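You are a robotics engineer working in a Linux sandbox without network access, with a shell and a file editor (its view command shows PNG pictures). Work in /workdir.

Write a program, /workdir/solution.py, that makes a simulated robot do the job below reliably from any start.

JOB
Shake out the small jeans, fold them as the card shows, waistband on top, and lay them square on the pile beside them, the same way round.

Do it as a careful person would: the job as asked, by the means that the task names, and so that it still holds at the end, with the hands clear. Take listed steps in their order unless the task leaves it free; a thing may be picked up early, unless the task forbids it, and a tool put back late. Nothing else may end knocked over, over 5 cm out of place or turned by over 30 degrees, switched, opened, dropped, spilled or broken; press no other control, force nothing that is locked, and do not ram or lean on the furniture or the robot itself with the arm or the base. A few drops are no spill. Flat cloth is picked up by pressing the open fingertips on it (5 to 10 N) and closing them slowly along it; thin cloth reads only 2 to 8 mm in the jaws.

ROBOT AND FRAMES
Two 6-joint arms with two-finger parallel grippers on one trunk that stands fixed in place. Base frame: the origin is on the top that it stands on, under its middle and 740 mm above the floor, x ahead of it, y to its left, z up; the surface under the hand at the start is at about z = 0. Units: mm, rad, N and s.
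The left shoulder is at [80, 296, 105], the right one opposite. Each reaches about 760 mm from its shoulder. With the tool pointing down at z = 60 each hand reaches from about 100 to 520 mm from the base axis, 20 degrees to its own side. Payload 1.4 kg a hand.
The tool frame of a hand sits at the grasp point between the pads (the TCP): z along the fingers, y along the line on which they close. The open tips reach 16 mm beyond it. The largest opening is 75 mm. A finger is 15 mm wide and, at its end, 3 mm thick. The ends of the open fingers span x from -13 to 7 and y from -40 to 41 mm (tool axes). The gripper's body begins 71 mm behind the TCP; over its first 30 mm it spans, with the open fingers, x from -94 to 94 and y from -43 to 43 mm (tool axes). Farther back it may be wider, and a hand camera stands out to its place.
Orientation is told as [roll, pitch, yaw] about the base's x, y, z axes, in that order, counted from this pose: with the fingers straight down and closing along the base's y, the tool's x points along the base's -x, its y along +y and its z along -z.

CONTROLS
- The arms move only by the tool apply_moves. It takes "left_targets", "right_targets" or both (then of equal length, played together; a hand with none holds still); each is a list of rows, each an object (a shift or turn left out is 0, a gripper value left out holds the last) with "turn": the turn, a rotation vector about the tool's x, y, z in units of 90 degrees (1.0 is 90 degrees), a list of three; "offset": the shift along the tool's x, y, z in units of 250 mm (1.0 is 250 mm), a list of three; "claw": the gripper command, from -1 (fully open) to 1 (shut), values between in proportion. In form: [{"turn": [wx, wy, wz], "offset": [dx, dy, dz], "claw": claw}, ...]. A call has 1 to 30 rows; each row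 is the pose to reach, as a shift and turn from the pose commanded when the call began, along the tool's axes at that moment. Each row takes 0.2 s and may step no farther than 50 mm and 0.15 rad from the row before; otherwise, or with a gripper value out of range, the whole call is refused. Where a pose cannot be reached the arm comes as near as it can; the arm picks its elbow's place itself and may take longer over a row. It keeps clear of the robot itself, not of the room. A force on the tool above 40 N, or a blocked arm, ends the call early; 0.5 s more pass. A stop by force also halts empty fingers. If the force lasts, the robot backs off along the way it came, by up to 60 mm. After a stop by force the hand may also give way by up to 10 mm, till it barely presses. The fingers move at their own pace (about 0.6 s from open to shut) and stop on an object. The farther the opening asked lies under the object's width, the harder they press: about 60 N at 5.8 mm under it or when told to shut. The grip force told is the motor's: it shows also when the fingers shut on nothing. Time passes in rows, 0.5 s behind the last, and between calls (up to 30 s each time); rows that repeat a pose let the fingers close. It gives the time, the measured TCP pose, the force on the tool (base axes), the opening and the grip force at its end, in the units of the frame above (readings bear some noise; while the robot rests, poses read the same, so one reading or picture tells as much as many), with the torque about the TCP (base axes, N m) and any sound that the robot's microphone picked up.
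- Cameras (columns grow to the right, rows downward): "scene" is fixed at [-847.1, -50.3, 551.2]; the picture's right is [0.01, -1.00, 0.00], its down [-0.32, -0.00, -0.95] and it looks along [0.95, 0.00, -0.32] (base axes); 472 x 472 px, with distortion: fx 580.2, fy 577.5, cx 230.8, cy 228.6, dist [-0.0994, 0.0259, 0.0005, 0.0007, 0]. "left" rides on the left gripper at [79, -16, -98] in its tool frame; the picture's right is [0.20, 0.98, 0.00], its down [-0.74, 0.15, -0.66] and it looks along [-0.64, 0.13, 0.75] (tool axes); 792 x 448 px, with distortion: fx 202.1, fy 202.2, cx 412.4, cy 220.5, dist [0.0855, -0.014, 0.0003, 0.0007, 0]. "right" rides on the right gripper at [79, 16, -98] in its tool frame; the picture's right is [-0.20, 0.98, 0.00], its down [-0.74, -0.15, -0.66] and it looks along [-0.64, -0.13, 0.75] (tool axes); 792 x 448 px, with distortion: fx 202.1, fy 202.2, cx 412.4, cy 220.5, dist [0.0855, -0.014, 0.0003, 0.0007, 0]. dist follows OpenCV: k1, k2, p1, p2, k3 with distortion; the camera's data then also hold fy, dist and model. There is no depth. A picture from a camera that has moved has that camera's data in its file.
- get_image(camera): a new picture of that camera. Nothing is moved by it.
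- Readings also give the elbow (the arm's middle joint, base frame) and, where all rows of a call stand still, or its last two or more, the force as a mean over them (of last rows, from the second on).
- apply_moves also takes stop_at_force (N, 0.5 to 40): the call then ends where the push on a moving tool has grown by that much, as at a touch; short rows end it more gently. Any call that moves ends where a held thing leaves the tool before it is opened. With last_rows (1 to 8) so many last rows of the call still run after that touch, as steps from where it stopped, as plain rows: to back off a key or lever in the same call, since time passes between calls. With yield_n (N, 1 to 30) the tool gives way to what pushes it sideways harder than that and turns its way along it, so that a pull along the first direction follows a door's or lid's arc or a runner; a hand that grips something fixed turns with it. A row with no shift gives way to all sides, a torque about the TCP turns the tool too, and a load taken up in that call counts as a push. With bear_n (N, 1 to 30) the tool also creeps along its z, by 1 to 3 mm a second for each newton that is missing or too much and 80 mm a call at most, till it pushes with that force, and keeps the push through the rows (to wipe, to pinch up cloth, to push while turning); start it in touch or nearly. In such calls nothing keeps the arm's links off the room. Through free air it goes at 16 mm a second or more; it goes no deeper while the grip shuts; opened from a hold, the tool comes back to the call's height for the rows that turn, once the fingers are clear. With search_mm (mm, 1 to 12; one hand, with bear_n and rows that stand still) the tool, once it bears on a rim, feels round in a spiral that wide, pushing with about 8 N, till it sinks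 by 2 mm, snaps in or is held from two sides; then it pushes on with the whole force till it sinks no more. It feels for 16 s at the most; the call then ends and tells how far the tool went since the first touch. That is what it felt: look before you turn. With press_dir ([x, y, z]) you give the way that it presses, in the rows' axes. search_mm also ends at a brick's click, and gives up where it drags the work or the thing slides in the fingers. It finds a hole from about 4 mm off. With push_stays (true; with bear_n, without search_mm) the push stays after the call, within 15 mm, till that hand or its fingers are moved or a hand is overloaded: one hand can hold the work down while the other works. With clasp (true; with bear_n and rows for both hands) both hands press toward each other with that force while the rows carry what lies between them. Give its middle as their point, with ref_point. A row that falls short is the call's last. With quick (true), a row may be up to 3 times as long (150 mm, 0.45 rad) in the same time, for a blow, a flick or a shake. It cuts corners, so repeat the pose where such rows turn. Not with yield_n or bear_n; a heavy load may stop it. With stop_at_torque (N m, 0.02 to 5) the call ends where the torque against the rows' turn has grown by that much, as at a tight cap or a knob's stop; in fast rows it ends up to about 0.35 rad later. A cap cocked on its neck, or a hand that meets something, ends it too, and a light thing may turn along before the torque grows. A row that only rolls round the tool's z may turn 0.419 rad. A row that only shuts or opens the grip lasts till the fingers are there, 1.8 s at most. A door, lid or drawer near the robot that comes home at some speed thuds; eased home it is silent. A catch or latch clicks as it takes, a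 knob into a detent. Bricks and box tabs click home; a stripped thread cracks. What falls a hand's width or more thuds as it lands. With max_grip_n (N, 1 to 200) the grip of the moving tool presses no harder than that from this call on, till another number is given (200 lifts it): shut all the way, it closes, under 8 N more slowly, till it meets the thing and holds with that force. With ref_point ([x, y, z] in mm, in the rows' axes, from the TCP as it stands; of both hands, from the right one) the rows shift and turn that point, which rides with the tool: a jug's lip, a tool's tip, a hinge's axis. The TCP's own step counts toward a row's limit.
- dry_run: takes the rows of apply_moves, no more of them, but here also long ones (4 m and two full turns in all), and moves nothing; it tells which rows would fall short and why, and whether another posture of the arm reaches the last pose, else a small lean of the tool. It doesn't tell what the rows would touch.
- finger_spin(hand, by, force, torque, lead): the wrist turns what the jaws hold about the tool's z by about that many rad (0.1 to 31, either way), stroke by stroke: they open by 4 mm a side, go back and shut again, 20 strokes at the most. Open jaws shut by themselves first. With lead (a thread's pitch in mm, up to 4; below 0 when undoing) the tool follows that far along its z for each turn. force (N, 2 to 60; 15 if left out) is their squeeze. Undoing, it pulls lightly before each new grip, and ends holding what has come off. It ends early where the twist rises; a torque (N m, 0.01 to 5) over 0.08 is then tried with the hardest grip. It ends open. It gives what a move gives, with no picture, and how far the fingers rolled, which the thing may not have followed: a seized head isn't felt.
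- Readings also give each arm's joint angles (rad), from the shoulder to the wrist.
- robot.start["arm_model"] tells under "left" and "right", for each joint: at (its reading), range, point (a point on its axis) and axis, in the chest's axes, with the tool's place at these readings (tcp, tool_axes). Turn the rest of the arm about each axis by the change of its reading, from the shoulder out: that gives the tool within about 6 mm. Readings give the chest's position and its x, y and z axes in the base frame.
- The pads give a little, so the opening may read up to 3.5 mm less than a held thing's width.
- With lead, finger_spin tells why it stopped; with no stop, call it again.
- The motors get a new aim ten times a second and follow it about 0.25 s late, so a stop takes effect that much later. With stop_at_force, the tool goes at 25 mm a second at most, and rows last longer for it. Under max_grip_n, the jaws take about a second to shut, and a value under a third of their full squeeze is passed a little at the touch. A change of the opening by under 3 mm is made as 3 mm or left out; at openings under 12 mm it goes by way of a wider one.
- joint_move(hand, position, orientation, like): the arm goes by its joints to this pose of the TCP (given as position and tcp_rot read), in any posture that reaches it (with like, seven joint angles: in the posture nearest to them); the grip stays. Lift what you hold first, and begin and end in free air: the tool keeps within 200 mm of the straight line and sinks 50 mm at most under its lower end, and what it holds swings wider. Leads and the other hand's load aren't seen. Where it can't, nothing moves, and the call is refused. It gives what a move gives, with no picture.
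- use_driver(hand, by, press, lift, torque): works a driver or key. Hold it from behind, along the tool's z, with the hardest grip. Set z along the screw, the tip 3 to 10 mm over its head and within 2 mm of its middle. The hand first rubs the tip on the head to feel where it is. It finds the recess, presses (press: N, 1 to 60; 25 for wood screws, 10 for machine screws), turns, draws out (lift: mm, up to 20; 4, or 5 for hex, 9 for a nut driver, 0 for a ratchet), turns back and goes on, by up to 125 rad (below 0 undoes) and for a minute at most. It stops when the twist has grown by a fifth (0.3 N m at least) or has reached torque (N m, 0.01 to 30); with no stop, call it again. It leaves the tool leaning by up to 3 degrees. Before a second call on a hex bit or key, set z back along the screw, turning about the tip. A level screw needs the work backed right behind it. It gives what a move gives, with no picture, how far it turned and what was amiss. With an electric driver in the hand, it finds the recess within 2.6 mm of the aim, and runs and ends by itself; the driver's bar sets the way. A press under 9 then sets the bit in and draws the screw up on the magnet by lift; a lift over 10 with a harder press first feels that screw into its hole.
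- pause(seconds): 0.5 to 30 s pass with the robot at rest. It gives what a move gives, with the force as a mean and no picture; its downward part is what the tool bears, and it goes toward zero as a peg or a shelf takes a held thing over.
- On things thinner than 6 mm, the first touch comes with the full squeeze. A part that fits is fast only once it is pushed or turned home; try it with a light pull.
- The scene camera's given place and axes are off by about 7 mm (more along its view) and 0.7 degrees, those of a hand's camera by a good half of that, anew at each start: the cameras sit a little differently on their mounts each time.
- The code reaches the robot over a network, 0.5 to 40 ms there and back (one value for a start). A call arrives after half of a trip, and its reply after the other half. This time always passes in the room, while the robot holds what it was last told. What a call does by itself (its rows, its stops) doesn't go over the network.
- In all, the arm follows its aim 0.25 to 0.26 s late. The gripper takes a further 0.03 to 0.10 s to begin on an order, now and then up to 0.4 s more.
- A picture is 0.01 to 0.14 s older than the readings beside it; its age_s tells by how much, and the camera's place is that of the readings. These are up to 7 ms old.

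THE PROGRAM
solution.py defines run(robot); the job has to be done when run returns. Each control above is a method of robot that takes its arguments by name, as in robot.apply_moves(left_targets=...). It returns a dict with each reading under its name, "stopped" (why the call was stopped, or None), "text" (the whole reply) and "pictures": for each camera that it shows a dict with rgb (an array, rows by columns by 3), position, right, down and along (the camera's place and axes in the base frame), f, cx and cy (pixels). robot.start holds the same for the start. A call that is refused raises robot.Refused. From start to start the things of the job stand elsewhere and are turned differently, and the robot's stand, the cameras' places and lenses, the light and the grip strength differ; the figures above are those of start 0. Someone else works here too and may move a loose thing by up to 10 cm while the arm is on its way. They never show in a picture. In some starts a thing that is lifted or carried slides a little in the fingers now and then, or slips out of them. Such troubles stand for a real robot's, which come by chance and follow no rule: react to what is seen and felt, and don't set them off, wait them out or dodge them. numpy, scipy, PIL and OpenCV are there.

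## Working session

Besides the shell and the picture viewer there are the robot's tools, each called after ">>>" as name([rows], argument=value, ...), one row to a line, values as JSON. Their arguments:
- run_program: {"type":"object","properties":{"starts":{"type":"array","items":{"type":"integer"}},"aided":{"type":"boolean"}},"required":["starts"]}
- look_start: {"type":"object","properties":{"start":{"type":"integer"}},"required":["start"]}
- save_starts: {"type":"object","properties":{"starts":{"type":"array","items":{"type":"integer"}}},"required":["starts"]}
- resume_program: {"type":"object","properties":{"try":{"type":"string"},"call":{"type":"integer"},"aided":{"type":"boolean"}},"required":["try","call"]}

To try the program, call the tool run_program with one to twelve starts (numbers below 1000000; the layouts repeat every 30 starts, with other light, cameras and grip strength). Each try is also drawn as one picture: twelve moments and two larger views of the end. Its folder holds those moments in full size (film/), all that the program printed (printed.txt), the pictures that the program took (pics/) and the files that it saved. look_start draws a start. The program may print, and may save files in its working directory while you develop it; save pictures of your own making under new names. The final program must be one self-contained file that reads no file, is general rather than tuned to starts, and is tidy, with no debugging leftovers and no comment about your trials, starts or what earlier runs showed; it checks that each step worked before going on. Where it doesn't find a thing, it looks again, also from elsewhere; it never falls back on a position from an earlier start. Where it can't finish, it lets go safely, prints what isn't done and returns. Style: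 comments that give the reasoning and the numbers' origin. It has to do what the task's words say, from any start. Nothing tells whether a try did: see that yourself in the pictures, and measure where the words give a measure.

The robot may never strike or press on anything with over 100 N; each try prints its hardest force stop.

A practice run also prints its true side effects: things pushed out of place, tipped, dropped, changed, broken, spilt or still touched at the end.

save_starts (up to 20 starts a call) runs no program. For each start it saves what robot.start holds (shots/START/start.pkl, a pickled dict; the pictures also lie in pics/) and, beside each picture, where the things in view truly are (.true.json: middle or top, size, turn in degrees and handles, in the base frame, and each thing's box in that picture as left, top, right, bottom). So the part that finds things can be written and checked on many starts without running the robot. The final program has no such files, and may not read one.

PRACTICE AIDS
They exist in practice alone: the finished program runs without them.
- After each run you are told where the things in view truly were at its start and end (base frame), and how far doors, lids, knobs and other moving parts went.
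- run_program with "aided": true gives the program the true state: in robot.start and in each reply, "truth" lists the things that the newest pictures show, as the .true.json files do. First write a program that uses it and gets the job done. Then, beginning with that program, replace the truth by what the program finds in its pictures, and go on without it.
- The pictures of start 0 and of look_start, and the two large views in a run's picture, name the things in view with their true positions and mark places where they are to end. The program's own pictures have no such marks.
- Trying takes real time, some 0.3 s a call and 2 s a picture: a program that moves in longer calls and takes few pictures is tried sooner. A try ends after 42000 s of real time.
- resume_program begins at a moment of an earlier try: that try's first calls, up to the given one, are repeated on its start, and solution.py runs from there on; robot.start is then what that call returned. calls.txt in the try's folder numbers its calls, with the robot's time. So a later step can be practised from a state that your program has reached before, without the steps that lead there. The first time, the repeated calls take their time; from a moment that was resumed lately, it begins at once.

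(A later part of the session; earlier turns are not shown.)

```bash
cd /workdir && cat fin/a_arms.py fin/b_plan.py
```

```text
"""Shake out the small jeans, fold them leg on leg and in three, and lay them on their pile.

The right hand does the work and the left hand's camera watches. Gravity does the smoothing:
  1. Look round, calibrate both hands on the table's mottling, find the card, the pile and the heap.
  2. Turn back the leg that covers the waistband, take the band's corner, hang the jeans and shake them.
  3. Lay them so that the band's other corner lies free, bring the held one onto it, and grip both.
  4. Hang them again, now leg on leg, draw them out on the table and lay the waist back over the legs.
  5. Pinch the band and the legs under it, lift, and lay the packet on the pile; the hems fold under.
Lengths are in mm, forces in N, and angles in rad unless a name or comment says degrees.
"""
from collections import namedtuple

import cv2
import numpy as np
from scipy import ndimage
from scipy.linalg import block_diag
from scipy.optimize import least_squares
from scipy.spatial.transform import Rotation


class Trouble(Exception):
    """A step can't go on."""


# ------------------------------------------------------------------ geometry
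UP = np.array([0.0, 0.0, 1.0])
TOOL_DOWN = np.diag([-1.0, 1.0, -1.0])
HALF_TURN = np.diag([-1.0, -1.0, 1.0])      # the jaws grip the same when rolled by half a turn


def turn_about(axis, angle):
    """Rotation matrices about a base axis (0, 1, 2) for an array of angles."""
    angle = np.asarray(angle, float)
    i, j = (axis + 1) % 3, (axis + 2) % 3
    R = np.zeros(angle.shape + (3, 3))
    R[..., axis, axis] = 1.0
    R[..., i, i] = R[..., j, j] = np.cos(angle)
    R[..., j, i] = np.sin(angle)
    R[..., i, j] = -R[..., j, i]
    return R


def rpy(roll, pitch, yaw):
    return turn_about(2, yaw) @ turn_about(1, pitch) @ turn_about(0, roll) @ TOOL_DOWN


def rotvec(R):
    return Rotation.from_matrix(R).as_rotvec()


def rotmat(v):
    return Rotation.from_rotvec(v).as_matrix()


def length(v):
    return np.linalg.norm(v, axis=-1)


def bearing(v):
    return float(np.arctan2(v[1], v[0]))


class Frame:
    """Level axes with their origin on the table: x along a bearing, y to its left. Its methods take degrees."""

    def __init__(self, origin, angle):
        self.origin, self.angle = np.array([origin[0], origin[1], 0.0]), angle
        self.x, self.y, _ = turn_about(2, angle).T

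    def at(self, x, y, z=0.0):
        return self.origin + np.stack(np.broadcast_arrays(x, y, z), -1) @ np.array([self.x, self.y, UP])

    def of(self, points):
        offset = np.asarray(points)[..., :2] - self.origin[:2]
        return offset @ self.x[:2], offset @ self.y[:2]

    def moved(self, x, y, turn=0.0):
        return Frame(self.at(x, y), self.angle + np.radians(turn))

    def area(self, xs, ys, z):
        """Nine points that span a level rectangle."""
        return self.at(*np.meshgrid(np.linspace(*xs, 3), np.linspace(*ys, 3)), z).reshape(-1, 3)

    def closing(self, along, tilt=0.0):
        """The tool's turn when it closes along this bearing, the fingers tilted from straight down towards it."""
        return rpy(np.radians(tilt), 0.0, self.angle + np.radians(along - 90))

    def pointing(self, towards, rise, roll=0.0):
        """The tool's turn when it points along this bearing and rises from level; unrolled, its camera is below."""
        return rpy(0.0, -np.radians(90 + rise), self.angle + np.radians(towards)) @ turn_about(2, np.radians(roll))


# The robot is bolted on askew: the table runs 45 degrees to its right, and y points at the wall behind it.
TABLE = Frame((0.0, 0.0), -np.pi / 4)

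# ------------------------------------------------------------------ the arms' geometry
# Lengths are read off robot.start["arm_model"]. Joint angles are counted here from the posture "upper arm
# upright, tool straight down", with the same signs for both arms: turn, shoulder, elbow, pitch, side, roll.
SHOULDER_OUT, SHOULDER_UP, UPPER_ARM, WRIST_DROP = 20.0, 105.0, 264.0, 74.0
FOREARM = np.array([245.0, 0.0, 60.0])
WRIST_TO_TCP = np.array([44.0, 0.0, 166.3])
TIP, FULL_OPEN = 16.0, 75.0         # the fingertips lie TIP beyond the TCP
# The joints' ranges, less 0.06 rad, and less what would stretch the elbow or bring two wrist axes into line.
Q_LOW = np.array([-2.5, -1.47, -1.0, -3.04, -1.3, -2.0])
Q_HIGH = np.array([2.5, 2.0, 1.42, -0.09, 1.3, 2.0])


def wrist_angles(q):
    """The hand's pitch and its two other wrist angles."""
    return np.stack([q[..., 1] + q[..., 2] + q[..., 3], q[..., 4], q[..., 5]], -1)


class Linkage:
    """Where the parts of one arm are at given joint angles; all methods take arrays of postures."""

    def __init__(self, side):
        self.side, self.sign = side, 1.0 if side == "right" else -1.0
        self.base = np.array([60.0, -300.0 * self.sign, 0.0])
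        # What the motors' readings miss, found by calibrate(): an angle for each joint, a shift of the
        # whole arm, and how the camera sits off its told place (three shifts, three turns).
        self.bias, self.shift, self.mount = np.zeros(6), np.zeros(3), np.zeros(6)

    def chain(self, q):
        """Shoulder, elbow, knuckle and wrist points, the wrist link's axes, and the tool's pose."""
        q = np.asarray(q, float) + self.bias
        Ra = turn_about(2, q[..., 0])
        shoulder = self.base + self.shift + Ra @ np.array([SHOULDER_OUT, 0, SHOULDER_UP])
        elbow = shoulder + Ra @ turn_about(1, q[..., 1]) @ (UPPER_ARM * UP)
        knuckle = elbow + Ra @ turn_about(1, q[..., 1] + q[..., 2]) @ FOREARM
        Rw = Ra @ turn_about(1, q[..., 1] + q[..., 2] + q[..., 3])
        wrist = knuckle - Rw @ (WRIST_DROP * UP)
        R = Rw @ turn_about(0, -q[..., 4]) @ turn_about(2, -q[..., 5]) @ TOOL_DOWN
        return shoulder, elbow, knuckle, wrist, Rw, wrist + R @ WRIST_TO_TCP, R

    def pose_at(self, q):
        return self.chain(q)[5:]

    def reading_at(self, q):
        """The tool's pose as the robot itself reckons it."""
        p, R = self.pose_at(q - self.bias)
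        return p - self.shift, R

    def tip_at(self, q):
        p, R = self.pose_at(q)
        return p + TIP * R[..., 2]

    def camera_on(self, p, R):
        """Place and axes (rows: right, down, along) of the hand's camera, from the mount's nominal figures."""
        s = self.sign
        axes = np.array([[-0.202 * s, 0.979, 0.0], [-0.738, -0.152 * s, -0.657], [-0.644, -0.133 * s, 0.754]])
        return p + R @ np.array([79.0, 16.0 * s, -98.0]), axes @ np.swapaxes(R, -1, -2)

    def reach(self, tip, wrist):
        """Joint angles that put the fingertips at a place, given the wrist angles."""
        wrist = wrist + wrist_angles(self.bias)
        Rw = turn_about(1, wrist[..., 0])
        R = Rw @ turn_about(0, -wrist[..., 1]) @ turn_about(2, -wrist[..., 2]) @ TOOL_DOWN
        hand = R @ (WRIST_TO_TCP + TIP * UP) - Rw @ (WRIST_DROP * UP)
        t = tip - self.base - self.shift
        ahead = np.sqrt(np.maximum(t[..., 0] ** 2 + t[..., 1] ** 2 - hand[..., 1] ** 2, 1.0))
        turn = np.arctan2(t[..., 1], t[..., 0]) - np.arctan2(hand[..., 1], ahead)
        r, z = ahead - hand[..., 0] - SHOULDER_OUT, t[..., 2] - hand[..., 2] - SHOULDER_UP
        a, b, d = UPPER_ARM, length(FOREARM), np.hypot(r, z)
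        shoulder = np.arctan2(r, z) - np.arccos(np.clip((a * a + d * d - b * b) / (2 * a * d), -1, 1))
        elbow = np.arctan2(FOREARM[2], FOREARM[0]) + np.arcsin(np.clip((a * a + b * b - d * d) / (2 * a * b), -1, 1))
        pitch = wrist[..., 0] - shoulder - elbow
        return np.stack([turn, shoulder, elbow, pitch, wrist[..., 1], wrist[..., 2]], -1) - self.bias

    def shifted(self, q, by):
        return np.clip(self.reach(self.tip_at(q) + by, wrist_angles(q)), Q_LOW, Q_HIGH)

    def balls_at(self, q, opening=FULL_OPEN):
        """The arm as balls (centres, radii): 0-3 fingers, 4-10 gripper, 11-12 camera, 13-15 wrist, then links."""
        shoulder, elbow, knuckle, wrist, Rw, p, R = self.chain(q)
        h, s = opening / 2, self.sign
        hand = np.array([[-3, h + 2, 10, 6], [-3, -h - 2, 10, 6], [-10, h + 7, -25, 15], [-10, -h - 7, -25, 15],
                         [-18, h + 11, -62, 20], [-18, -h - 11, -62, 20], [-68, h + 11, -66, 17],
                         [-68, -h - 11, -66, 17], [-44, 30, -88, 34], [-44, -30, -88, 34], [-44, 0, -130, 33],
                         [88, 16 * s, -104, 22], [30, 10 * s, -115, 14]])
        heel = elbow + turn_about(2, q[..., 0]) @ turn_about(1, q[..., 1] + q[..., 2]) @ (FOREARM * UP)
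        links = [wrist, wrist + Rw @ np.array([52.0, 0, 0]), knuckle]
        links += [knuckle + (heel - knuckle) * k for k in (0.25, 0.5, 0.75, 1.0)]
        links += [elbow + (shoulder - elbow) * k for k in (0.0, 0.25, 0.5, 0.75, 1.0)]
        links.append(np.broadcast_to(self.base + 40 * UP, shoulder.shape))
        centres = np.concatenate([p[..., None, :] + hand[:, :3] @ np.swapaxes(R, -1, -2), np.stack(links, -2)], -2)
        return centres, np.r_[hand[:, 3], 36, 40, 42, 32, 32, 34, 42, 48, 38, 33, 33, 44, 40]


# ------------------------------------------------------------------ keeping clear
# The robot's own mast and bases, the wall and the card's shape, as the pictures show them.
MAST_FOOT, MAST_AXIS = 52.0, np.array([-0.34, 0.0, 0.94])       # radius of its foot; it leans back
BASE_BOX = np.array([45.0, 110.0, 85.0])                        # half extents of the space round an arm's base
LINK_MARGIN = np.r_[np.zeros(16), np.full(10, 35.0)]            # the robot keeps links this much farther apart
WALL = 480.0
CARD_HALF, CARD_DEPTH, CARD_TOP, CARD_LEAN = 210.0, 195.0, 265.0, np.radians(32)
FOLDED_LENGTH, FOLDED_WIDTH = 230.0, 160.0                      # as printed on the card

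Card = namedtuple("Card", "foot half")                          # foot: x along its lower edge, from the middle
Pile = namedtuple("Pile", "middle length width top")            # middle: x towards the waistbands


class Room:
    """What the arms must keep off."""

    def __init__(self):
        # Until the card is found, all the back of the table counts as taken.
        self.card, self.pile = Card(TABLE.moved(380, 160), 340.0), None

    def card_gap(self, p):
        (x, y), z = self.card.foot.of(p), p[..., 2]
        face = np.max([z * np.sin(CARD_LEAN) - y * np.cos(CARD_LEAN), y - CARD_DEPTH, z - CARD_TOP], 0)
        return np.hypot(np.maximum(face, 0), np.maximum(abs(x) - self.card.half, 0))

    def pile_gap(self, p):
        x, y = self.pile.middle.of(p)
        outside = np.stack([abs(x) - self.pile.length / 2, abs(y) - self.pile.width / 2, p[..., 2] - self.pile.top], -1)
        return length(np.maximum(outside, 0))

    def clearance(self, arm, q, opening, floor=None):
        """Least gap round an arm. Without a floor to stay above, the fingers may meet the table and the pile."""
        balls, radii = arm.balls_at(q, opening)

        def apart(part, centres, sizes):
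            far = length(balls[..., part, None, :] - centres[..., None, :, :])
            return (far - sizes).min(-1) - radii[part]

        free, hand = slice(4 if floor is None else 0, 16), slice(0, 13)
        on_mast = 40 * UP + np.maximum(balls @ MAST_AXIS - 40, 0)[..., None] * MAST_AXIS
        outward = turn_about(2, q[..., 0])[..., 0]
        others, sizes = arm.other.balls
        gaps = [balls[..., free, 2] - radii[free] - (floor or 0.0),
                self.card_gap(balls) - radii - 12,                                  # its place is known to about 10 mm
                WALL - TABLE.of(balls)[1] - radii,
                length(balls - on_mast) - np.where(balls[..., 2] < 90 + radii, MAST_FOOT, 28) - radii,
                length(np.maximum(abs(balls[..., hand, :] - arm.base) - BASE_BOX, 0)) - radii[hand],
                apart(hand, balls[..., 20:, :], radii[20:]),                        # hand and upper arm
                apart(slice(11, 12), balls[..., 16:19, :], radii[16:19]),           # camera and forearm
                apart(slice(0, 20), others, sizes + LINK_MARGIN) - LINK_MARGIN[:20] - 8,
                # With the wrist near the axis of the arm's base, a small step of the tool would swing the whole arm.
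                ((balls[..., 13, :] - arm.base) * outward).sum(-1, keepdims=True) - 75]
        if self.pile is not None:
            gaps.append(self.pile_gap(balls[..., free, :]) - radii[free] - 5)
        return np.concatenate(gaps, -1).min(-1)


# ------------------------------------------------------------------ planning
WRIST_GRID = np.stack(np.meshgrid(np.arange(-2.6, 0.9, 0.22), np.linspace(-1.25, 1.25, 11),
                                  np.linspace(-1.95, 1.95, 17), indexing="ij"), -1)

# A point of a path. The wrist often can't give the turn that is wanted, so weights say how much each of the
# tool's three axes matters there, and slack how far the fingertips may stray.
Knot = namedtuple("Knot", "tip turn weights slack")


def steer(arm, knots, start=None):
    """Joint angles that take the fingertips through knots that lie close together.

    Dynamic programming over a grid of wrist angles finds the best way roughly; least squares then make it
    smooth and exact. Without a start, the arm may begin in any posture.
    """
    n = len(knots)
    tips, turns, slack = (np.array([getattr(k, part) for k in knots], float) for part in ("tip", "turn", "slack"))
    weights = np.array([np.broadcast_to(k.weights, 3) for k in knots], float)

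    def misfit(q, i, most=np.inf):
        p, R = arm.pose_at(q)
        gap = arm.room.clearance(arm, q, 12.0)
        askew = (R - turns[i]) * np.sqrt(np.minimum(weights[i], most))[..., None, :]
        crowded = np.stack([np.maximum(25 - gap, 0) / 30, np.maximum(7 - gap, 0) / 1.5], -1)    # 25 is good, 7 a must
        return np.concatenate([(p + TIP * R[..., 2] - tips[i]) / slack[i][..., None],
                               askew.reshape(q.shape[:-1] + (9,)), crowded], -1)

    total, back = 0.0 if start is None else 4 * ((WRIST_GRID - wrist_angles(start)) ** 2).sum(-1), []
    for i in range(n):
        back.append([])
        for axis in range(3 if i else 0):
            moves = np.stack([ndimage.shift(total, np.eye(3)[axis] * d, order=0, cval=1e9) + 0.2 * d * d
                              for d in range(-2, 3)])
            back[i].append(moves.argmin(0) - 2)
            total = moves.min(0)
        q = arm.reach(tips[i], WRIST_GRID)
        beyond = np.maximum(np.maximum(Q_LOW - q, q - Q_HIGH), 0).sum(-1)
        near, cost = beyond < 0.4, 400 + 400 * beyond
        cost[near] = np.minimum((misfit(q[near], i, 12.0)[:, 3:] ** 2).sum(-1), 300) + 100 * beyond[near]
        total = total + cost
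    cell, wrist = list(np.unravel_index(total.argmin(), total.shape)), []
    for steps in back[::-1]:
        wrist.insert(0, WRIST_GRID[tuple(cell)])
        for axis in reversed(range(len(steps))):
            cell[axis] -= steps[axis][tuple(cell)]
    rough = np.clip(arm.reach(tips, np.array(wrist)), Q_LOW + 1e-3, Q_HIGH - 1e-3)

    every = np.arange(n)
    links = 1.5 * np.kron(np.eye(n) - np.eye(n, k=-1), np.eye(6))[6 * (start is None):]
    anchor = np.zeros(len(links))
    if start is not None:
        anchor[:6] = 1.5 * start

    def jacobian(x):
        r = misfit(x.reshape(n, 6) + 1e-4 * np.eye(7, 6)[:, None], every)
        return np.vstack([block_diag(*np.moveaxis((r[:6] - r[6]) / 1e-4, 0, -1)), links])

    fit = least_squares(lambda x: np.r_[misfit(x.reshape(n, 6), every).ravel(), links @ x - anchor], rough.ravel(),
                        jacobian, bounds=(np.tile(Q_LOW, n), np.tile(Q_HIGH, n)), max_nfev=25, ftol=3e-3)
    return fit.x.reshape(n, 6)


def filled(knots):
    """For each knot, the points that lead up to it from the one before, 45 mm or 0.4 rad apart."""
    legs = [knots[:1]]
    for a, b in zip(knots, knots[1:]):
        turn = rotvec(a.turn.T @ b.turn)
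        n = max(1, round(max(length(b.tip - a.tip) / 45, length(turn) / 0.4)))
        legs.append([Knot(a.tip + (b.tip - a.tip) * k, a.turn @ rotmat(turn * k),
                          np.power(a.weights, 1 - k) * np.power(b.weights, k), a.slack + (b.slack - a.slack) * k)
                     for k in np.arange(1, n + 1) / n])
    return legs


def plan(arm, knots, start=None):
    """A way through knots: for each of them a leg, the postures that lead up to it."""
    legs = filled(knots)
    q = steer(arm, sum(legs, []), start)
    if arm.room.clearance(arm, q, 12.0).min() < -3:
        raise Trouble("there is no room for the arm")
    return np.split(q, np.cumsum([len(leg) for leg in legs])[:-1])


def free_way(arm, start, goal, floor):
    """Postures through which an arm gets from one posture to another in free air."""
    def gap(q):
        return arm.room.clearance(arm, q, FULL_OPEN, floor)

    def free(a, b):
        # 14 mm all round; where an end of the way has less, the arm must draw away from there.
        k = np.linspace(0, 1, 20)[:, None]
        q = a[..., None, :] * (1 - k) + b[..., None, :] * k
        need = np.min([gap(end) - 0.5 + 25 * abs(q - end).max(-1) for end in (start, goal)], 0)
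        return (gap(q) > np.minimum(need, 14.0)).all(-1)

    if free(start, goal):
        return [goal]
    rng = np.random.default_rng(0)
    for spread in (0.25, 0.4, 0.6, 0.6, 0.9, 0.9):
        via = np.clip(start + (goal - start) * rng.random((200, 1)) + rng.normal(0, spread, (200, 6)), Q_LOW, Q_HIGH)
        via = via[free(start, via)]
        via = via[free(via, goal)]
        if len(via):
            far = abs(via - start).max(1) + abs(via - goal).max(1) + 0.2 * abs(via - (start + goal) / 2).sum(1)
            return [via[far.argmin()], goal]
    raise Trouble("the %s arm has no free way" % arm.side)
```

```bash
cd /workdir && cat fin/c_move.py fin/d_cam.py
```

```text
# ------------------------------------------------------------------ moving
ROW_MM, ROW_RAD = 49.0, 0.147       # just under the longest row allowed
PEEK = 14.0                         # an opening at which the fingers hide little of the hand's picture
STIFFNESS = np.array([80e3, 80e3, 80e3, 10e3, 10e3, 10e3])      # of the soft joints, N mm per rad of lag


class Arm(Linkage):
    """One arm of the robot. It is commanded by joint angles, so that every row is within reach."""

    def __init__(self, robot, room, side):
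        super().__init__(side)
        self.robot, self.room, self.other = robot, room, None
        self.read(robot.start)
        self.aim, self.opening = self.joints, FULL_OPEN
        self.sent = self.reading            # the pose that the next rows count from
        self.first_picture = dict(robot.start["pictures"][side], side=side, joints=self.joints)

    def read(self, reply):
        angle, s = reply[self.side + "_joint angles"], self.sign
        self.joints = np.array([s * angle[0], angle[1], angle[3] - np.pi / 2, angle[4] - np.pi / 2,
                                s * (angle[5] - np.pi / 2), s * angle[6]])
        self.reading = np.array(reply[self.side + "_position"], float), rpy(*reply[self.side + "_tcp_rot"])
        self.width = float(reply[self.side + "_gripper_width"])
        self.balls = self.balls_at(self.joints, self.width)

    @property
    def tip(self):
        return self.tip_at(self.joints)

    @property
    def here(self):
        """The knot at which a way from the present aim begins."""
        return Knot(self.tip_at(self.aim), self.pose_at(self.aim)[1], 2, 5)

    def plan(self, knots):
        return plan(self, [self.here] + knots, start=self.aim)[1:]

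    def row_sizes(self, q, mm=ROW_MM, rad=ROW_RAD):
        """How many rows each step of a joint path is worth."""
        p, R = self.reading_at(q)
        turns = rotvec(np.swapaxes(R[:-1], 1, 2) @ R[1:])
        return np.maximum(length(np.diff(p, axis=0)) / mm, length(turns) / rad)

    def paced(self, postures, mm=45.0):
        """Even rows from the present aim through these postures."""
        q = np.vstack([self.aim, *postures])
        fine = np.vstack([q[:1]] + [np.linspace(a, b, 21)[1:] for a, b in zip(q, q[1:])])
        gone = np.r_[0, self.row_sizes(fine, mm, 0.94 * ROW_RAD).cumsum()]
        marks = np.linspace(0, gone[-1], max(int(np.ceil(gone[-1])), 1) + 1)[1:]
        return list(np.stack([np.interp(marks, gone, joint) for joint in fine.T], -1))

    def play(self, goals, quick=False):
        """Go through postures, or pairs of a posture and an opening, a row each; steps too long are split."""
        rows = [np.r_[self.aim, self.opening]]
        for goal in goals:
            goal = np.r_[goal] if isinstance(goal, tuple) else np.r_[goal, rows[-1][6]]
            before = np.r_[rows[-1][:6], goal[6]]
            size = 8 * self.row_sizes(np.linspace(before[:6], goal[:6], 9)).max() / (3 if quick else 1)
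            rows += list(np.linspace(before, goal, max(int(np.ceil(size)), 1) + 1)[1:])
        for first in range(1, len(rows), 30):
            self.send(np.array(rows[first:first + 30]), quick)

    def send(self, rows, quick):
        p0, R0 = self.sent
        targets = [{"offset": (R0.T @ (p - p0) / 250).tolist(), "turn": (rotvec(R0.T @ R) / (np.pi / 2)).tolist(),
                    "claw": float(np.clip(1 - 2 * opening / FULL_OPEN, -1, 1))}
                   for p, R, opening in zip(*self.reading_at(rows[:, :6]), rows[:, 6])]
        reply = self.robot.apply_moves(**{self.side + "_targets": targets}, **({"quick": True} if quick else {}))
        self.read(reply)
        self.aim, self.opening, self.sent = rows[-1, :6], rows[-1, 6], self.reading_at(rows[-1, :6])
        fault = reply["stopped"] or ("out of reach" in reply["text"] and "a pose was out of reach")
        if fault:
            self.aim, self.sent = self.joints, self.reading
            raise Trouble("the %s arm was stopped (%s)" % (self.side, fault))

    def follow(self, legs, mm=45.0, trim=(0.0, 0.0)):
        """Go along the legs of a way at so many mm a row. The trim (see settle) changes evenly on the way."""
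        q = np.vstack(legs)
        self.play(self.paced([q + np.linspace(trim[0] + np.zeros(6), trim[1], len(q) + 1)[1:]], mm))

    def way_to(self, goal, opening, floor=85.0):
        """Rows of a free way to a posture, with the fingers over floor (the heap is 75 mm high)."""
        return [(q, opening) for q in self.paced(free_way(self, self.aim, np.asarray(goal, float), floor))]

    def go(self, goal):
        self.play(self.way_to(goal, PEEK))

    def settle(self, tries=2):
        """The soft joints rest off their aim: aim beyond till they read what was asked. Returns that trim."""
        wanted = self.aim
        for _ in range(tries):
            if length(self.tip - self.tip_at(wanted)) > 2.0:
                self.play([self.aim + 0.85 * (wanted - self.joints)] * 2)
        return self.aim - wanted

    def pressing(self, q, force):
        """The aim at which a hand that rests in this posture pushes down with this force."""
        levers = (self.tip_at(q + 1e-4 * np.eye(6)) - self.tip_at(q))[:, 2] / 1e-4
        return np.clip(q - force * levers / STIFFNESS, Q_LOW - 0.04, Q_HIGH + 0.04)

    def picture(self):
        """A new picture, with the camera's pose corrected by what is known of the arm's bias."""
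        pic = dict(self.robot.get_image(camera=self.side)["pictures"][self.side], side=self.side, joints=self.joints)
        return corrected(self, pic, 0.0, 0.0, self.mount)


# ------------------------------------------------------------------ seeing
# What the hand hides of the right camera's picture with the jaws at PEEK (pixels); the left one is its mirror image.
HAND_OUTLINE = np.array([(390, 196), (430, 180), (508, 280), (526, 330), (562, 328), (562, 448), (284, 448),
                         (284, 360), (330, 328), (334, 293)])


def axes_of(pic):
    return np.array([pic["right"], pic["down"], pic["along"]], float)


def pixels(pic, sights):
    """Where directions in the camera's axes fall in its picture; those behind or far beside it fall outside."""
    depth = sights[..., 2]
    x, y = sights[..., 0] / np.maximum(depth, 1e-6), sights[..., 1] / np.maximum(depth, 1e-6)
    k1, k2, p1, p2, k3 = pic["dist"]
    r2 = x * x + y * y
    g = 1 + r2 * (k1 + r2 * (k2 + r2 * k3))
    u = pic["f"] * (x * g + 2 * p1 * x * y + p2 * (r2 + 2 * x * x)) + pic["cx"]
    v = pic["fy"] * (y * g + p1 * (r2 + 2 * y * y) + 2 * p2 * x * y) + pic["cy"]
    return np.where(((depth < 1) | (r2 > 4.4))[..., None], -1e4, np.stack([u, v], -1))      # the lens model ends at 4.4


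def unhidden(side, shape):
    """Where a hand's picture shows the room."""
    free = np.zeros(shape[:2], np.uint8)
    free[2:-2, 2:-2] = 1
    return cv2.fillPoly(free, [HAND_OUTLINE * [-1, 1] + [825, 0] if side == "left" else HAND_OUTLINE], 0)


def sampled(pic, points):
    """The colours that a picture shows at a grid of places, and which of them it sees."""
    rgb = cv2.GaussianBlur(pic["rgb"].astype(np.float32), (0, 0), 0.6)
    uv = pixels(pic, (points - pic["position"]) @ axes_of(pic).T).astype(np.float32)
    seen = cv2.remap(unhidden(pic["side"], rgb.shape), uv, None, cv2.INTER_NEAREST) > 0
    return cv2.remap(rgb, uv, None, cv2.INTER_LINEAR), seen


class Chart:
    """A picture redrawn as seen from straight above; what lies at the given height comes out true to place."""
    CELL = 2.0
    POINTS = TABLE.at(*np.meshgrid(np.arange(-200, 1000, CELL), np.arange(-280, 500, CELL), indexing="ij"))

    def __init__(self, pic, height):
        self.rgb, self.seen = sampled(pic, self.POINTS + height * UP)
        self.seen &= length((self.POINTS - pic["position"])[..., :2]) < 2.0 * pic["position"][2]    # not too slanting
        # Blue against red, counted from the light table's, doesn't change with shade or colour cast.
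        blue, light = np.log((self.rgb[..., 2] + 8) / (self.rgb[..., 0] + 8)), self.rgb.sum(-1)
        if not self.seen.any():
            raise Trouble("the camera doesn't show the table")
        self.blue = blue - np.median(blue[self.seen & (light >= np.percentile(light[self.seen], 70))])
        self.light = light / (np.percentile(light[self.seen], 80) + 1)
        self.denim = self.seen & (ndimage.gaussian_filter(self.blue, 0.7) > 0.14)       # denim has 0.3 to 0.6


def viewpoint(arm, points, avoid=()):
    """A posture from which the hand's camera sees all these points, from as near and as steeply as it can."""
    lens = arm.robot.start["pictures"][arm.side]
    free = ndimage.distance_transform_edt(unhidden(arm.side, lens["rgb"].shape))

    def merit(q):
        place, axes = arm.camera_on(*arm.pose_at(q))
        sight = points - place[:, None]
        far, uv = length(sight), pixels(lens, sight @ np.swapaxes(axes, 1, 2))
        margin = ndimage.map_coordinates(free, [uv[..., 1], uv[..., 0]], order=0)
        balls, radii = arm.balls_at(q)
        balls = balls[:, None, 16:] - place[:, None, None]
        along = np.clip((balls * sight[:, :, None]).sum(-1) / far[..., None] ** 2, 0, 1)
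        hidden = (length(balls - along[..., None] * sight[:, :, None]) < radii[16:]).any(-1)
        sharp = (sight[..., 2] / far) ** 2 * 400 / np.maximum(far, 220)
        value = (np.clip(margin / 20, 0, 1) * ~hidden * (3 + sharp)).mean(-1) - 0.1 * abs(q - arm.aim).max(-1)
        for taken in avoid:
            value -= np.maximum(1 - length(place - taken) / 120, 0)
        return np.where(arm.room.clearance(arm, q, PEEK, 110.0) > 22, value, -9)

    rng = np.random.default_rng(0)
    q = rng.uniform([-1.0, -1.2, -1.0, -1.6, -1.2, -1.95], [1.0, 0.8, 1.0, -0.12, 1.2, 1.95], (2500, 6))
    q[:, 0] += bearing(points.mean(0) - arm.base)
    for spread in (0.3, 0.2, 0.1):
        best = q[np.argsort(-merit(q))[:12]]
        q = np.vstack([best, np.repeat(best, 50, 0) + rng.normal(0, spread, (600, 6))])
        q = np.clip(q, Q_LOW + 0.03, Q_HIGH - 0.03)
    return q[merit(q).argmax()]


def look_for(arm, points, find, name):
    """What find makes of a picture of these points. While it gives None, the hand looks again from elsewhere."""
    places = []
    for _ in range(3):
        arm.go(viewpoint(arm, points, places))
        pic = arm.picture()
        found = find(pic)
        if found is not None:
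            return found
        places.append(pic["position"])
        points = points + 0.3 * (points - points.mean(0))
    raise Trouble("%s was not found" % name)


# ------------------------------------------------------------------ calibration
# The hand lies degrees from where it is read, which is centimetres in a picture from 40 cm. The table's mottling
# must look the same from every posture; that gives the joints' hidden angles, and so the true camera and fingertips.
def corrected(arm, pic, bias, shift, mount):
    """A picture as told by the robot, with its camera where a further bias and shift and this mount put it."""
    p0, R0 = arm.reading_at(pic["joints"])
    p1, R1 = arm.pose_at(pic["joints"] + bias)
    off = arm.camera_on(p1 + shift + R1 @ mount[:3], R1)[0] - arm.camera_on(p0, R0)[0]
    right, down, along = axes_of(pic) @ (R1 @ rotmat(mount[3:]) @ R0.T).T
    return dict(pic, position=pic["position"] + off, right=right, down=down, along=along)


def mottling(chart):
    """The fine pattern of the bare table, and where it shows."""
    light = np.log(chart.light + 0.03)
    bare = chart.seen & (ndimage.gaussian_filter(light, 1) > -0.4) & (abs(ndimage.gaussian_filter(chart.blue, 1.5)) < 0.07)
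    bare = cv2.erode(bare.astype(np.float32), np.ones((9, 9)))
    fine, broad = (cv2.GaussianBlur(light * bare, (0, 0), s) / (cv2.GaussianBlur(bare, (0, 0), s) + 1e-4)
                   for s in (1.2, 4))
    spots = (fine - broad) * bare
    return np.clip(spots / (np.sqrt((spots ** 2).sum() / (bare.sum() + 1)) + 1e-6), -3, 3).astype(np.float32), bare


def same_spots(first, second, search, half=20):
    """Pairs of places where two mottlings show the same patch of table; search and half count cells."""
    (a, a_bare), (b, b_bare), pairs, wide = first, second, [], half + search
    for i in range(wide, a.shape[0] - wide, half):
        for j in range(wide, a.shape[1] - wide, half):
            patch = np.s_[i - half:i + half + 1, j - half:j + half + 1]
            if min(a_bare[patch].mean(), b_bare[patch].mean()) < 0.5:
                continue
            fit = cv2.matchTemplate(b[i - wide:i + wide + 1, j - wide:j + wide + 1], a[patch], cv2.TM_CCORR_NORMED)
            r, c = np.unravel_index(fit.argmax(), fit.shape)
            if fit[r, c] > 0.35 and 0 < r < 2 * search and 0 < c < 2 * search:
                dr, dc = ((v[0] - v[2]) / (2 * (v[0] + v[2]) - 4 * v[1] - 1e-9)
                          for v in (fit[r - 1:r + 2, c], fit[r, c - 1:c + 2]))
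                off = (r + dr - search) * TABLE.x + (c + dc - search) * TABLE.y
                pairs.append([Chart.POINTS[i, j], Chart.POINTS[i, j] + Chart.CELL * off])
    return np.reshape(pairs, (-1, 2, 3))


def calibrate(arm, pics, known=()):
    """Find an arm's bias from pictures taken before any was known; returns them corrected, or None.

    The first picture is the one from the start. Corrected pictures of the other hand tie the two arms together.
    """
    home = pics[0]["joints"]
    level = 4.0 if known else 1e-3
    # How large each unknown may be, by the robot's description: degrees at the wrist, millimetres elsewhere.
    spread = np.r_[1e-4, 0.008, 0.008, 0.05, 0.05, 0.05, level, level, 4.0, [2.0] * 3, [0.005] * 3]

    def model(x):
        # The fingertips are read nearly right where the arm starts, which ties the chart to the base.
        x = x * spread
        return x[:6], arm.pose_at(home)[0] - arm.pose_at(home + x[:6])[0] + x[6:9], x[9:]

    def views(x):
        return [corrected(arm, pic, *model(x)) for pic in pics] + list(known)

    def on_table(pic, sights):
        d = sights @ axes_of(pic)
        return (pic["position"] - d * pic["position"][2] / d[:, 2:])[:, :2]

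    def gaps(x):
        now = views(x)
        return np.concatenate([on_table(now[i], a) - on_table(now[j], b) for i, j, a, b in links])

    def misfit(x, scale):
        g = gaps(x) / scale
        size = length(g)[:, None] + 1e-9
        return np.r_[0.5 * (g / size * np.sqrt(np.log1p(size ** 2))).ravel(), x]      # false pairs count little

    x = np.zeros(len(spread))
    for search, scales in ((32, (12.0, 4.0)), (10, (2.5,)), (5, (1.5,))):
        now, links = views(x), []
        patterns = [mottling(Chart(pic, 0.0)) for pic in now]
        for i, j in ((i, j) for i in range(len(now)) for j in range(min(i, len(pics)))):
            pairs = same_spots(patterns[i], patterns[j], search)
            links.append((i, j, *((pairs[:, k] - now[n]["position"]) @ axes_of(now[n]).T for k, n in enumerate((i, j)))))
        if sum(len(link[2]) for link in links) < 25:
            return None
        for scale in scales:
            x = least_squares(misfit, x, args=(scale,), max_nfev=30).x
    if np.median(length(gaps(x))) > 4.0:        # a good fit leaves about a cell
        return None
    now = views(x)
    arm.bias, arm.shift, arm.mount = model(x)
    return now[:len(pics)]
```

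```bash
cd /workdir && cat dev/tail.py dev/x2.py dev/x1.py dev/mk.sh; cat dev/an.py dev/v.py dev/q1.py
```

```text
# ================================================================== development only
import os, sys, time, pickle, traceback
T0=time.time(); LOG=open('log.txt','w'); REC=[]; ARMS={}; STATE={'t':0,'cpu':time.process_time()}
START=int(os.getcwd().split('start')[-1].split('_')[0]); N=START//30%12
def log(*a): print(*a,file=LOG,flush=True)
STEPS='survey peel take_corner spread join_corners fold_waist_back lay_on_pile tidy give_up run'.split()
def where():
    f=sys._getframe(1); names=[]
    while f:
        names.append(f.f_code.co_name); f=f.f_back
    k=min(names.index(s) for s in STEPS if s in names)
    sub=[n for n in names[:k] if n in('shake','stroke','let_go','touch_down','pinch','look_at_jeans','look_at_pile','sighted','look_for')]
    return names[k]+('.'+sub[-1 if 'look' in sub[0] else 0] if sub else '')
def I(*v): return np.round(np.hstack(v)).astype(int).tolist()
def uvz(p,F=TABLE): p=np.r_[p,0][:3]; return I(*F.of(p),p[2])
def show(v):
    if isinstance(v,Frame): return 'F%s@%.0f'%(uvz(v.origin)[:2],np.degrees(v.angle-TABLE.angle))
    if isinstance(v,np.ndarray): return str(uvz(v)) if v.shape==(3,) else 'pts%d'%(len(v)*4)
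    if isinstance(v,tuple): return '('+' '.join(map(show,v))+')'
    return '%.3g'%v if isinstance(v,(float,int,np.number)) else str(v) if v is None else type(v).__name__
def dump():
    pickle.dump((REC,{s:(a.bias,a.shift,a.mount) for s,a in ARMS.items()}),open('rec.pkl','wb'))
class Spy:
    def __init__(s,robot): s.r=robot; s.start=robot.start; s.Refused=robot.Refused
    def apply_moves(s,**k):
        cpu=time.process_time()-STATE['cpu']; r=s.r.apply_moves(**k); STATE.update(last=r,cpu=time.process_time(),used=cpu); return r
    def get_image(s,camera,extra=''):
        r=s.r.get_image(camera=camera); T=r.get('truth') or []; t=([t for t in T if t['name']=='small jeans'] or [None])[0]; R=ARMS['right']; tag=where()+extra
        REC.append(dict(r['pictures'][camera],rgb=None,side=camera,joints=ARMS[camera].joints if camera in ARMS else None,tag=tag,truth=t,tip=R.tip,width=R.width))
        log('PIC',len(REC)-1,tag,camera,'tip',uvz(R.tip),'w',R.width,*([[uvz(k) for k in t['own_corners']+[t['neck']]],'top',t['top_z']] if t else [])); dump()
        return r
def snap(extra,*cams):
    for c in cams or ('left',): ARMS['right'].robot.get_image(c,'+'+extra)
def wrap(owner,name,after):
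    f=owner[name] if isinstance(owner,dict) else getattr(owner,name)
    def g(*a,**k):
        r=f(*a,**k); v=after(r,*a,**k); return r if v is None else v[0]
    owner.__setitem__(name,g) if isinstance(owner,dict) else setattr(owner,name,g)
G=globals()
wrap(Arm,'__init__',lambda r,a,*_:ARMS.__setitem__(a.side,a))
_send=Arm.send
def send(a,rows,quick):
    try: _send(a,rows,quick)
    finally:
        L=STATE['last']; log('  move',where(),a.side[0],len(rows),'t',L['t'],'cpu %.1f'%STATE['used'],'wall',round(time.time()-T0),'tip',uvz(a.tip),'err',I(np.array(uvz(a.tip))-uvz(a.tip_at(rows[-1,:6]))),'F',I(L[a.side+'_force']),'w',a.width,L['stopped'] or '',*[l for l in L['text'].split('\n') if 'reach' in l or 'sound' in l or 'heard' in l])
Arm.send=send
def planned(way,arm,knots,start=None):
    q=np.array([l[-1] for l in way]); R=arm.pose_at(q)[1]
    log('  plan',where(),'gap',I(arm.room.clearance(arm,np.vstack(way),12.).min()),'tip',I(length(arm.tip_at(q)-[k.tip for k in knots])),'turn',['/'.join(map(str,I(np.degrees(np.arccos(np.clip((r*k.turn).sum(0),-1,1)))))) for r,k in zip(R,knots)])
wrap(G,'plan',planned)
for n in 'find_card find_pile pile_top heap_axes find_corner opening_angle changed free_corner find_legs lane_in outermost'.split()+G.get('MORE',[]):
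    if n in G: wrap(G,n,lambda r,*a,n=n,**k:log('SEE',n,show(r)))
wrap(G,'calibrate',lambda r,a,*_:log('CAL',a.side,r is not None,np.degrees(a.bias).round(1),a.shift.round(1)))
wrap(G,'stroke',lambda r,a,q,w,f:(log('HELD',where(),a.width),snap('shut','right'))[2:] or None)
wrap(G,'shake',lambda r,a:snap('hang','left','scene'))
wrap(Arm,'follow',lambda r,a,*_,**k:snap('f') if a.side=='right' else None)
wrap(G,'let_go',lambda r,*a:snap('free'))
_run=run
def run(robot):
    try:
        _run(Spy(robot))
        if 'after_run' in G: after_run()
    except Exception:
        log(traceback.format_exc()); print('crash',traceback.format_exc().split('\n')[-2])
    dump()
def peel_end(arm,axes):
    if length(axes.at(-265,71)-arm.base)>140: return axes.at(-265,71)
    far,angles,r=[(235,range(165,260,2),150),(262,range(125,0,-2),170),(267,range(103,0,-2),170)][N%3]
    a=next(a for a in angles if length(axes.moved(0,0,a).at(far,0)-arm.base)>r); e=axes.moved(0,0,a).at(far,0); log('PEEL',N%3,a,uvz(e)); return e
VL={1:[(200,105,480,80,-10),(320,120,340,70,-50),(420,125,235,90,-85),(440,10,185,90,-70),(455,-80,130,90,-55),(462,-150,40,90,-50)],
    3:[(200,105,480,110,-10),(320,120,340,110,-50),(425,120,215,105,-85),(445,10,165,95,-70),(455,-95,90,90,-55),(465,-185,35,90,-50)],
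    5:[(220,115,480,110,-10),(380,130,350,110,-45),(520,130,235,120,-70),(505,20,170,120,-70),(480,-80,110,105,-60),(470,-170,35,90,-50)],
    6:[(200,105,480,60,-10),(350,120,340,50,-50),(480,135,200,60,-80),(430,40,150,70,-75),(420,-70,110,80,-60),(470,-170,35,90,-50)]}
def spread(arm):
    for j in range(4):
        v=[1,3,5,6][(N+j)%4]; lay=VL[v]; shake(arm); snap('k','right')
        way = arm.plan([hanging(*k, 0.5, 11) for k in lay[:2]] + [hanging(*k) for k in lay[2:-1]] + [hanging(*lay[-1], (10, 2, 2), 3)])
        for part in (way[:2],way[2:3],way[3:4],way[4:]): arm.follow(part,36); snap('k','right')
        r=free_corner(arm.room,arm.other.picture()); log('LAY',v,I(length(np.subtract(*REC[-1]['truth']['own_corners'][2:]))),show(r))
        if j<3: arm.follow(arm.plan([hanging(430, -20, 250, 90, -50, 0.5, 10), hanging(300, 60, 480, 85, -10, 0.5, 10), ALOFT]))
    raise Trouble('stop')
VL=[[(200,110,490,80,-10),(320,125,360,70,-50),(410,110,270,85,-75),(435,30,205,90,-70),(450,-60,150,90,-55),(460,-150,22,90,-50)],
    [(200,105,480,80,-10),(320,120,340,70,-50),(420,125,235,90,-85),(440,10,185,90,-70),(455,-80,130,90,-55),(462,-150,40,90,-50)],
    [(200,95,480,80,-10),(320,110,330,70,-50),(425,115,175,90,-85),(440,20,215,90,-70),(452,-60,130,90,-55),(462,-140,22,90,-50)],
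    [(200,105,480,110,-10),(320,120,340,110,-50),(425,120,215,105,-85),(445,10,165,95,-70),(455,-95,90,90,-55),(465,-185,35,90,-50)]]
LAYS=[VL[(N+k)%4] for k in range(5)]; _fc=free_corner; STATE['lays']=0
def free_corner(*a):
    r=_fc(*a); t=REC[-1]['truth']; STATE['lays']+=1
    log('LAY',(N+STATE['lays']-1)%4,I(length(np.subtract(*t['own_corners'][2:]))),show(r)); return r if STATE['lays']>=3 else None
az=(134,150,170)[N%3]
DRAG=[(-510,665,az+10,28),(-410,615,az,20),(-310,578,az-10,15),(-200,500,(az+90)/2,10)]+DRAG[4:]
FOLD_BACK=FOLD_BACK[:4]+[FOLD_BACK[4:],[(240,110,75,-28,-90),(230,70,50,-35,-90),(195,45,38,-40,-90)],[(225,100,75,-28,-90),(220,50,45,-35,-90),(190,50,40,-40,-90)]][N//4]
log('PAR az',az,'fold',N//4)
def after_run():
    a=ARMS['right']; p=a.room.pile; a.go(viewpoint(a,p.middle.area((-150,150),(-125,125),100))); a.picture(); log('END',REC[-1]['truth'])
_fl=find_legs
def find_legs(room,pic,lane): return _fl(room,pic,lane) or lane.moved(-415,-90,-5)
#!/bin/bash
# usage: mk.sh [dev parts] -> solution.py from fin/*.py and the dev parts
cd /workdir; cat fin/*.py > solution.py; for f in "$@"; do cat dev/$f.py >> solution.py; done; python3 -m py_compile solution.py
import sys,os,glob,pickle,re
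for f in sorted(glob.glob('/workdir/fin/*.py')): exec(open(f).read())
np.set_printoptions(precision=1,suppress=True,linewidth=200)
def I(*v): return np.round(np.hstack(v)).astype(int).tolist()
def uvz(p,F=TABLE): p=np.r_[p,0][:3]; return I(*F.of(p),p[2])
def starts(run): return sorted(int(d.split('start')[-1]) for d in glob.glob(f'/workdir/runs/{run}_start*'))
class Try:
    def __init__(s,run,st):
        s.d=f'/workdir/runs/{run}_start{st}'; s.st=st; s.rec,cal=pickle.load(open(s.d+'/rec.pkl','rb')); s.arms={}
        for k,v in cal.items(): a=s.arms[k]=Linkage(k); a.bias,a.shift,a.mount=v
        fs={c:sorted(glob.glob(f'{s.d}/pics/*_{c}.png'))[1:] for c in('left','right','scene')}
        for r in s.rec: r['file']=fs[r['side']].pop(0) if fs[r['side']] else None
        s.log=open(s.d+'/log.txt').read().split('\n'); s.room=Room()
        c=s.frame('find_card'); s.room.card=Card(c,230.) if c else s.room.card
        L=int(st)%30; s.pile=Frame([459,-445.] if L==0 else [529,-516.] if L in(8,12,20) else [494,-481.],np.pi/4); s.room.pile=Pile(s.pile,236,184,69)
    def frame(s,name,n=-1):
        m=[re.search(r'F\[(-?\d+), (-?\d+)\]@(-?[\d.]+)',l) for l in s.log if l.startswith('SEE '+name)]; m=[k for k in m if k]
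        return TABLE.moved(*map(float,m[n].groups())) if m else None
    def find(s,tag,n=-1,cam=None):
        R=[r for r in s.rec if re.fullmatch(tag.replace('+','\\+'),r['tag']) and cam in(None,r['side'])]
        return R[n] if -len(R)<=n<len(R) else None
    def pic(s,r):
        p=dict(r,rgb=cv2.imread(r['file'])[:,:,::-1].copy())
        return p if r['side']=='scene' else corrected(s.arms[r['side']],p,0.,0.,s.arms[r['side']].mount)
def project(p,P): return pixels(p,(P-p['position'])@axes_of(p).T).astype(np.float32)
COL=[(0,255,0),(255,255,0),(0,0,255),(255,0,255),(0,255,255)]
def marks(r): t=r['truth']; return [np.array(k) for k in t['own_corners']+[t['neck']]] if t else []
def view(p,F,xs,ys,z,S=1.,g=1.3,mark=True):
    a,b=np.meshgrid(np.arange(*xs,1/S),np.arange(ys[1],ys[0],-1/S)); im=cv2.convertScaleAbs(cv2.remap(p['rgb'][:,:,::-1],project(p,F.at(a,b,z)),None,cv2.INTER_CUBIC),alpha=g)
    for k,c in zip(marks(p) if mark else [],COL): x,y=F.of(k); cv2.circle(im,(int((x-xs[0])*S),int((ys[1]-y)*S)),2,c,-1)
    return im
def zoom(p,at,wh=(300,300),S=1.,g=1.3):
    d=at-p['position']; d/=length(d); x=np.cross(d,UP); x/=length(x); y=np.cross(d,x)
    a,b=np.meshgrid(np.arange(-wh[0]/2,wh[0]/2,1/S),np.arange(-wh[1]/2,wh[1]/2,1/S)); return cv2.convertScaleAbs(cv2.remap(p['rgb'][:,:,::-1],project(p,at+a[...,None]*x+b[...,None]*y),None,cv2.INTER_CUBIC),alpha=g)
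def sheet(ims,k,name='a'):
    for im,t in ims: cv2.putText(im,str(t),(3,13),0,.45,(0,0,255),1)
    ims=[i for i,_ in ims]; ims+=[ims[0]*0]*(-len(ims)%k); cv2.imwrite(f'/workdir/tmp/{name}.png',np.vstack([np.hstack(ims[i:i+k]) for i in range(0,len(ims),k)]))
# v.py RUN "tag:n:cam,..." FRAME x0,x1,y0,y1,z S K [starts]   FRAME: T table, P pile, or a finder's name; Z = zoom at u,v,z,w,h
exec(open('/workdir/dev/an.py').read())
run,specs,fr,b,S,K=sys.argv[1:7]; b=list(map(float,b.split(','))); S=float(S); ims=[]
for st in sys.argv[7:] or starts(run):
    T=Try(run,st)
    for spec in specs.split(','):
        tag,n,cam=(spec.split(':')+[None])[:3]; r=T.find(tag,int(n),cam); F=TABLE if fr in 'TZ' else T.pile.moved(0,0,-90) if fr=='P' else T.frame(fr)
        if r is None or F is None: continue
        im=zoom(T.pic(r),TABLE.at(*b[:3]),b[3:],S) if fr=='Z' else view(T.pic(r),F,b[:2],b[2:4],b[4],S,mark=not os.environ.get('NOMARK'))
        if fr=='P': cv2.rectangle(im,I((-92-b[0])*S,(b[3]-118)*S),I((92-b[0])*S,(b[3]+118)*S),(0,255,255),1)
        ims.append((im,f'{st} {n}'))
sheet(ims,int(K),os.environ.get('O','a'))
exec(open('/workdir/dev/an.py').read())
run=sys.argv[1]
for st in starts(run):
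    T=Try(run,st); r=T.find('take_corner.pinch+shut')
    if not r: continue
    l=T.find('take_corner.look_for'); B0=marks(l)[2]; C=[T.frame('find_corner',0)][0]
    print(st,'w',r['width'],'true in est',uvz(B0,C),'tip',uvz(r['tip'],C),'B after',uvz(marks(r)[2],C))
    H=[r for r in T.rec if r['tag']=='spread+hang' and r['side']=='left']; E=[r for r in T.rec if r['tag']=='spread']; V=[l.split()[1] for l in T.log if l.startswith('LAY')]
    for h,e,v in zip(H,E,V):
        m=marks(h); n=marks(e); print('   V',v,'hang B',uvz(m[2]-h['tip']),'A',uvz(m[3]-h['tip']),'N',uvz(m[4]-h['tip']),'hems',uvz(m[0]),uvz(m[1]),'| lay',I(length(n[2]-n[3])),'A',uvz(n[3]),'N',uvz(n[4]),e['width'])
```

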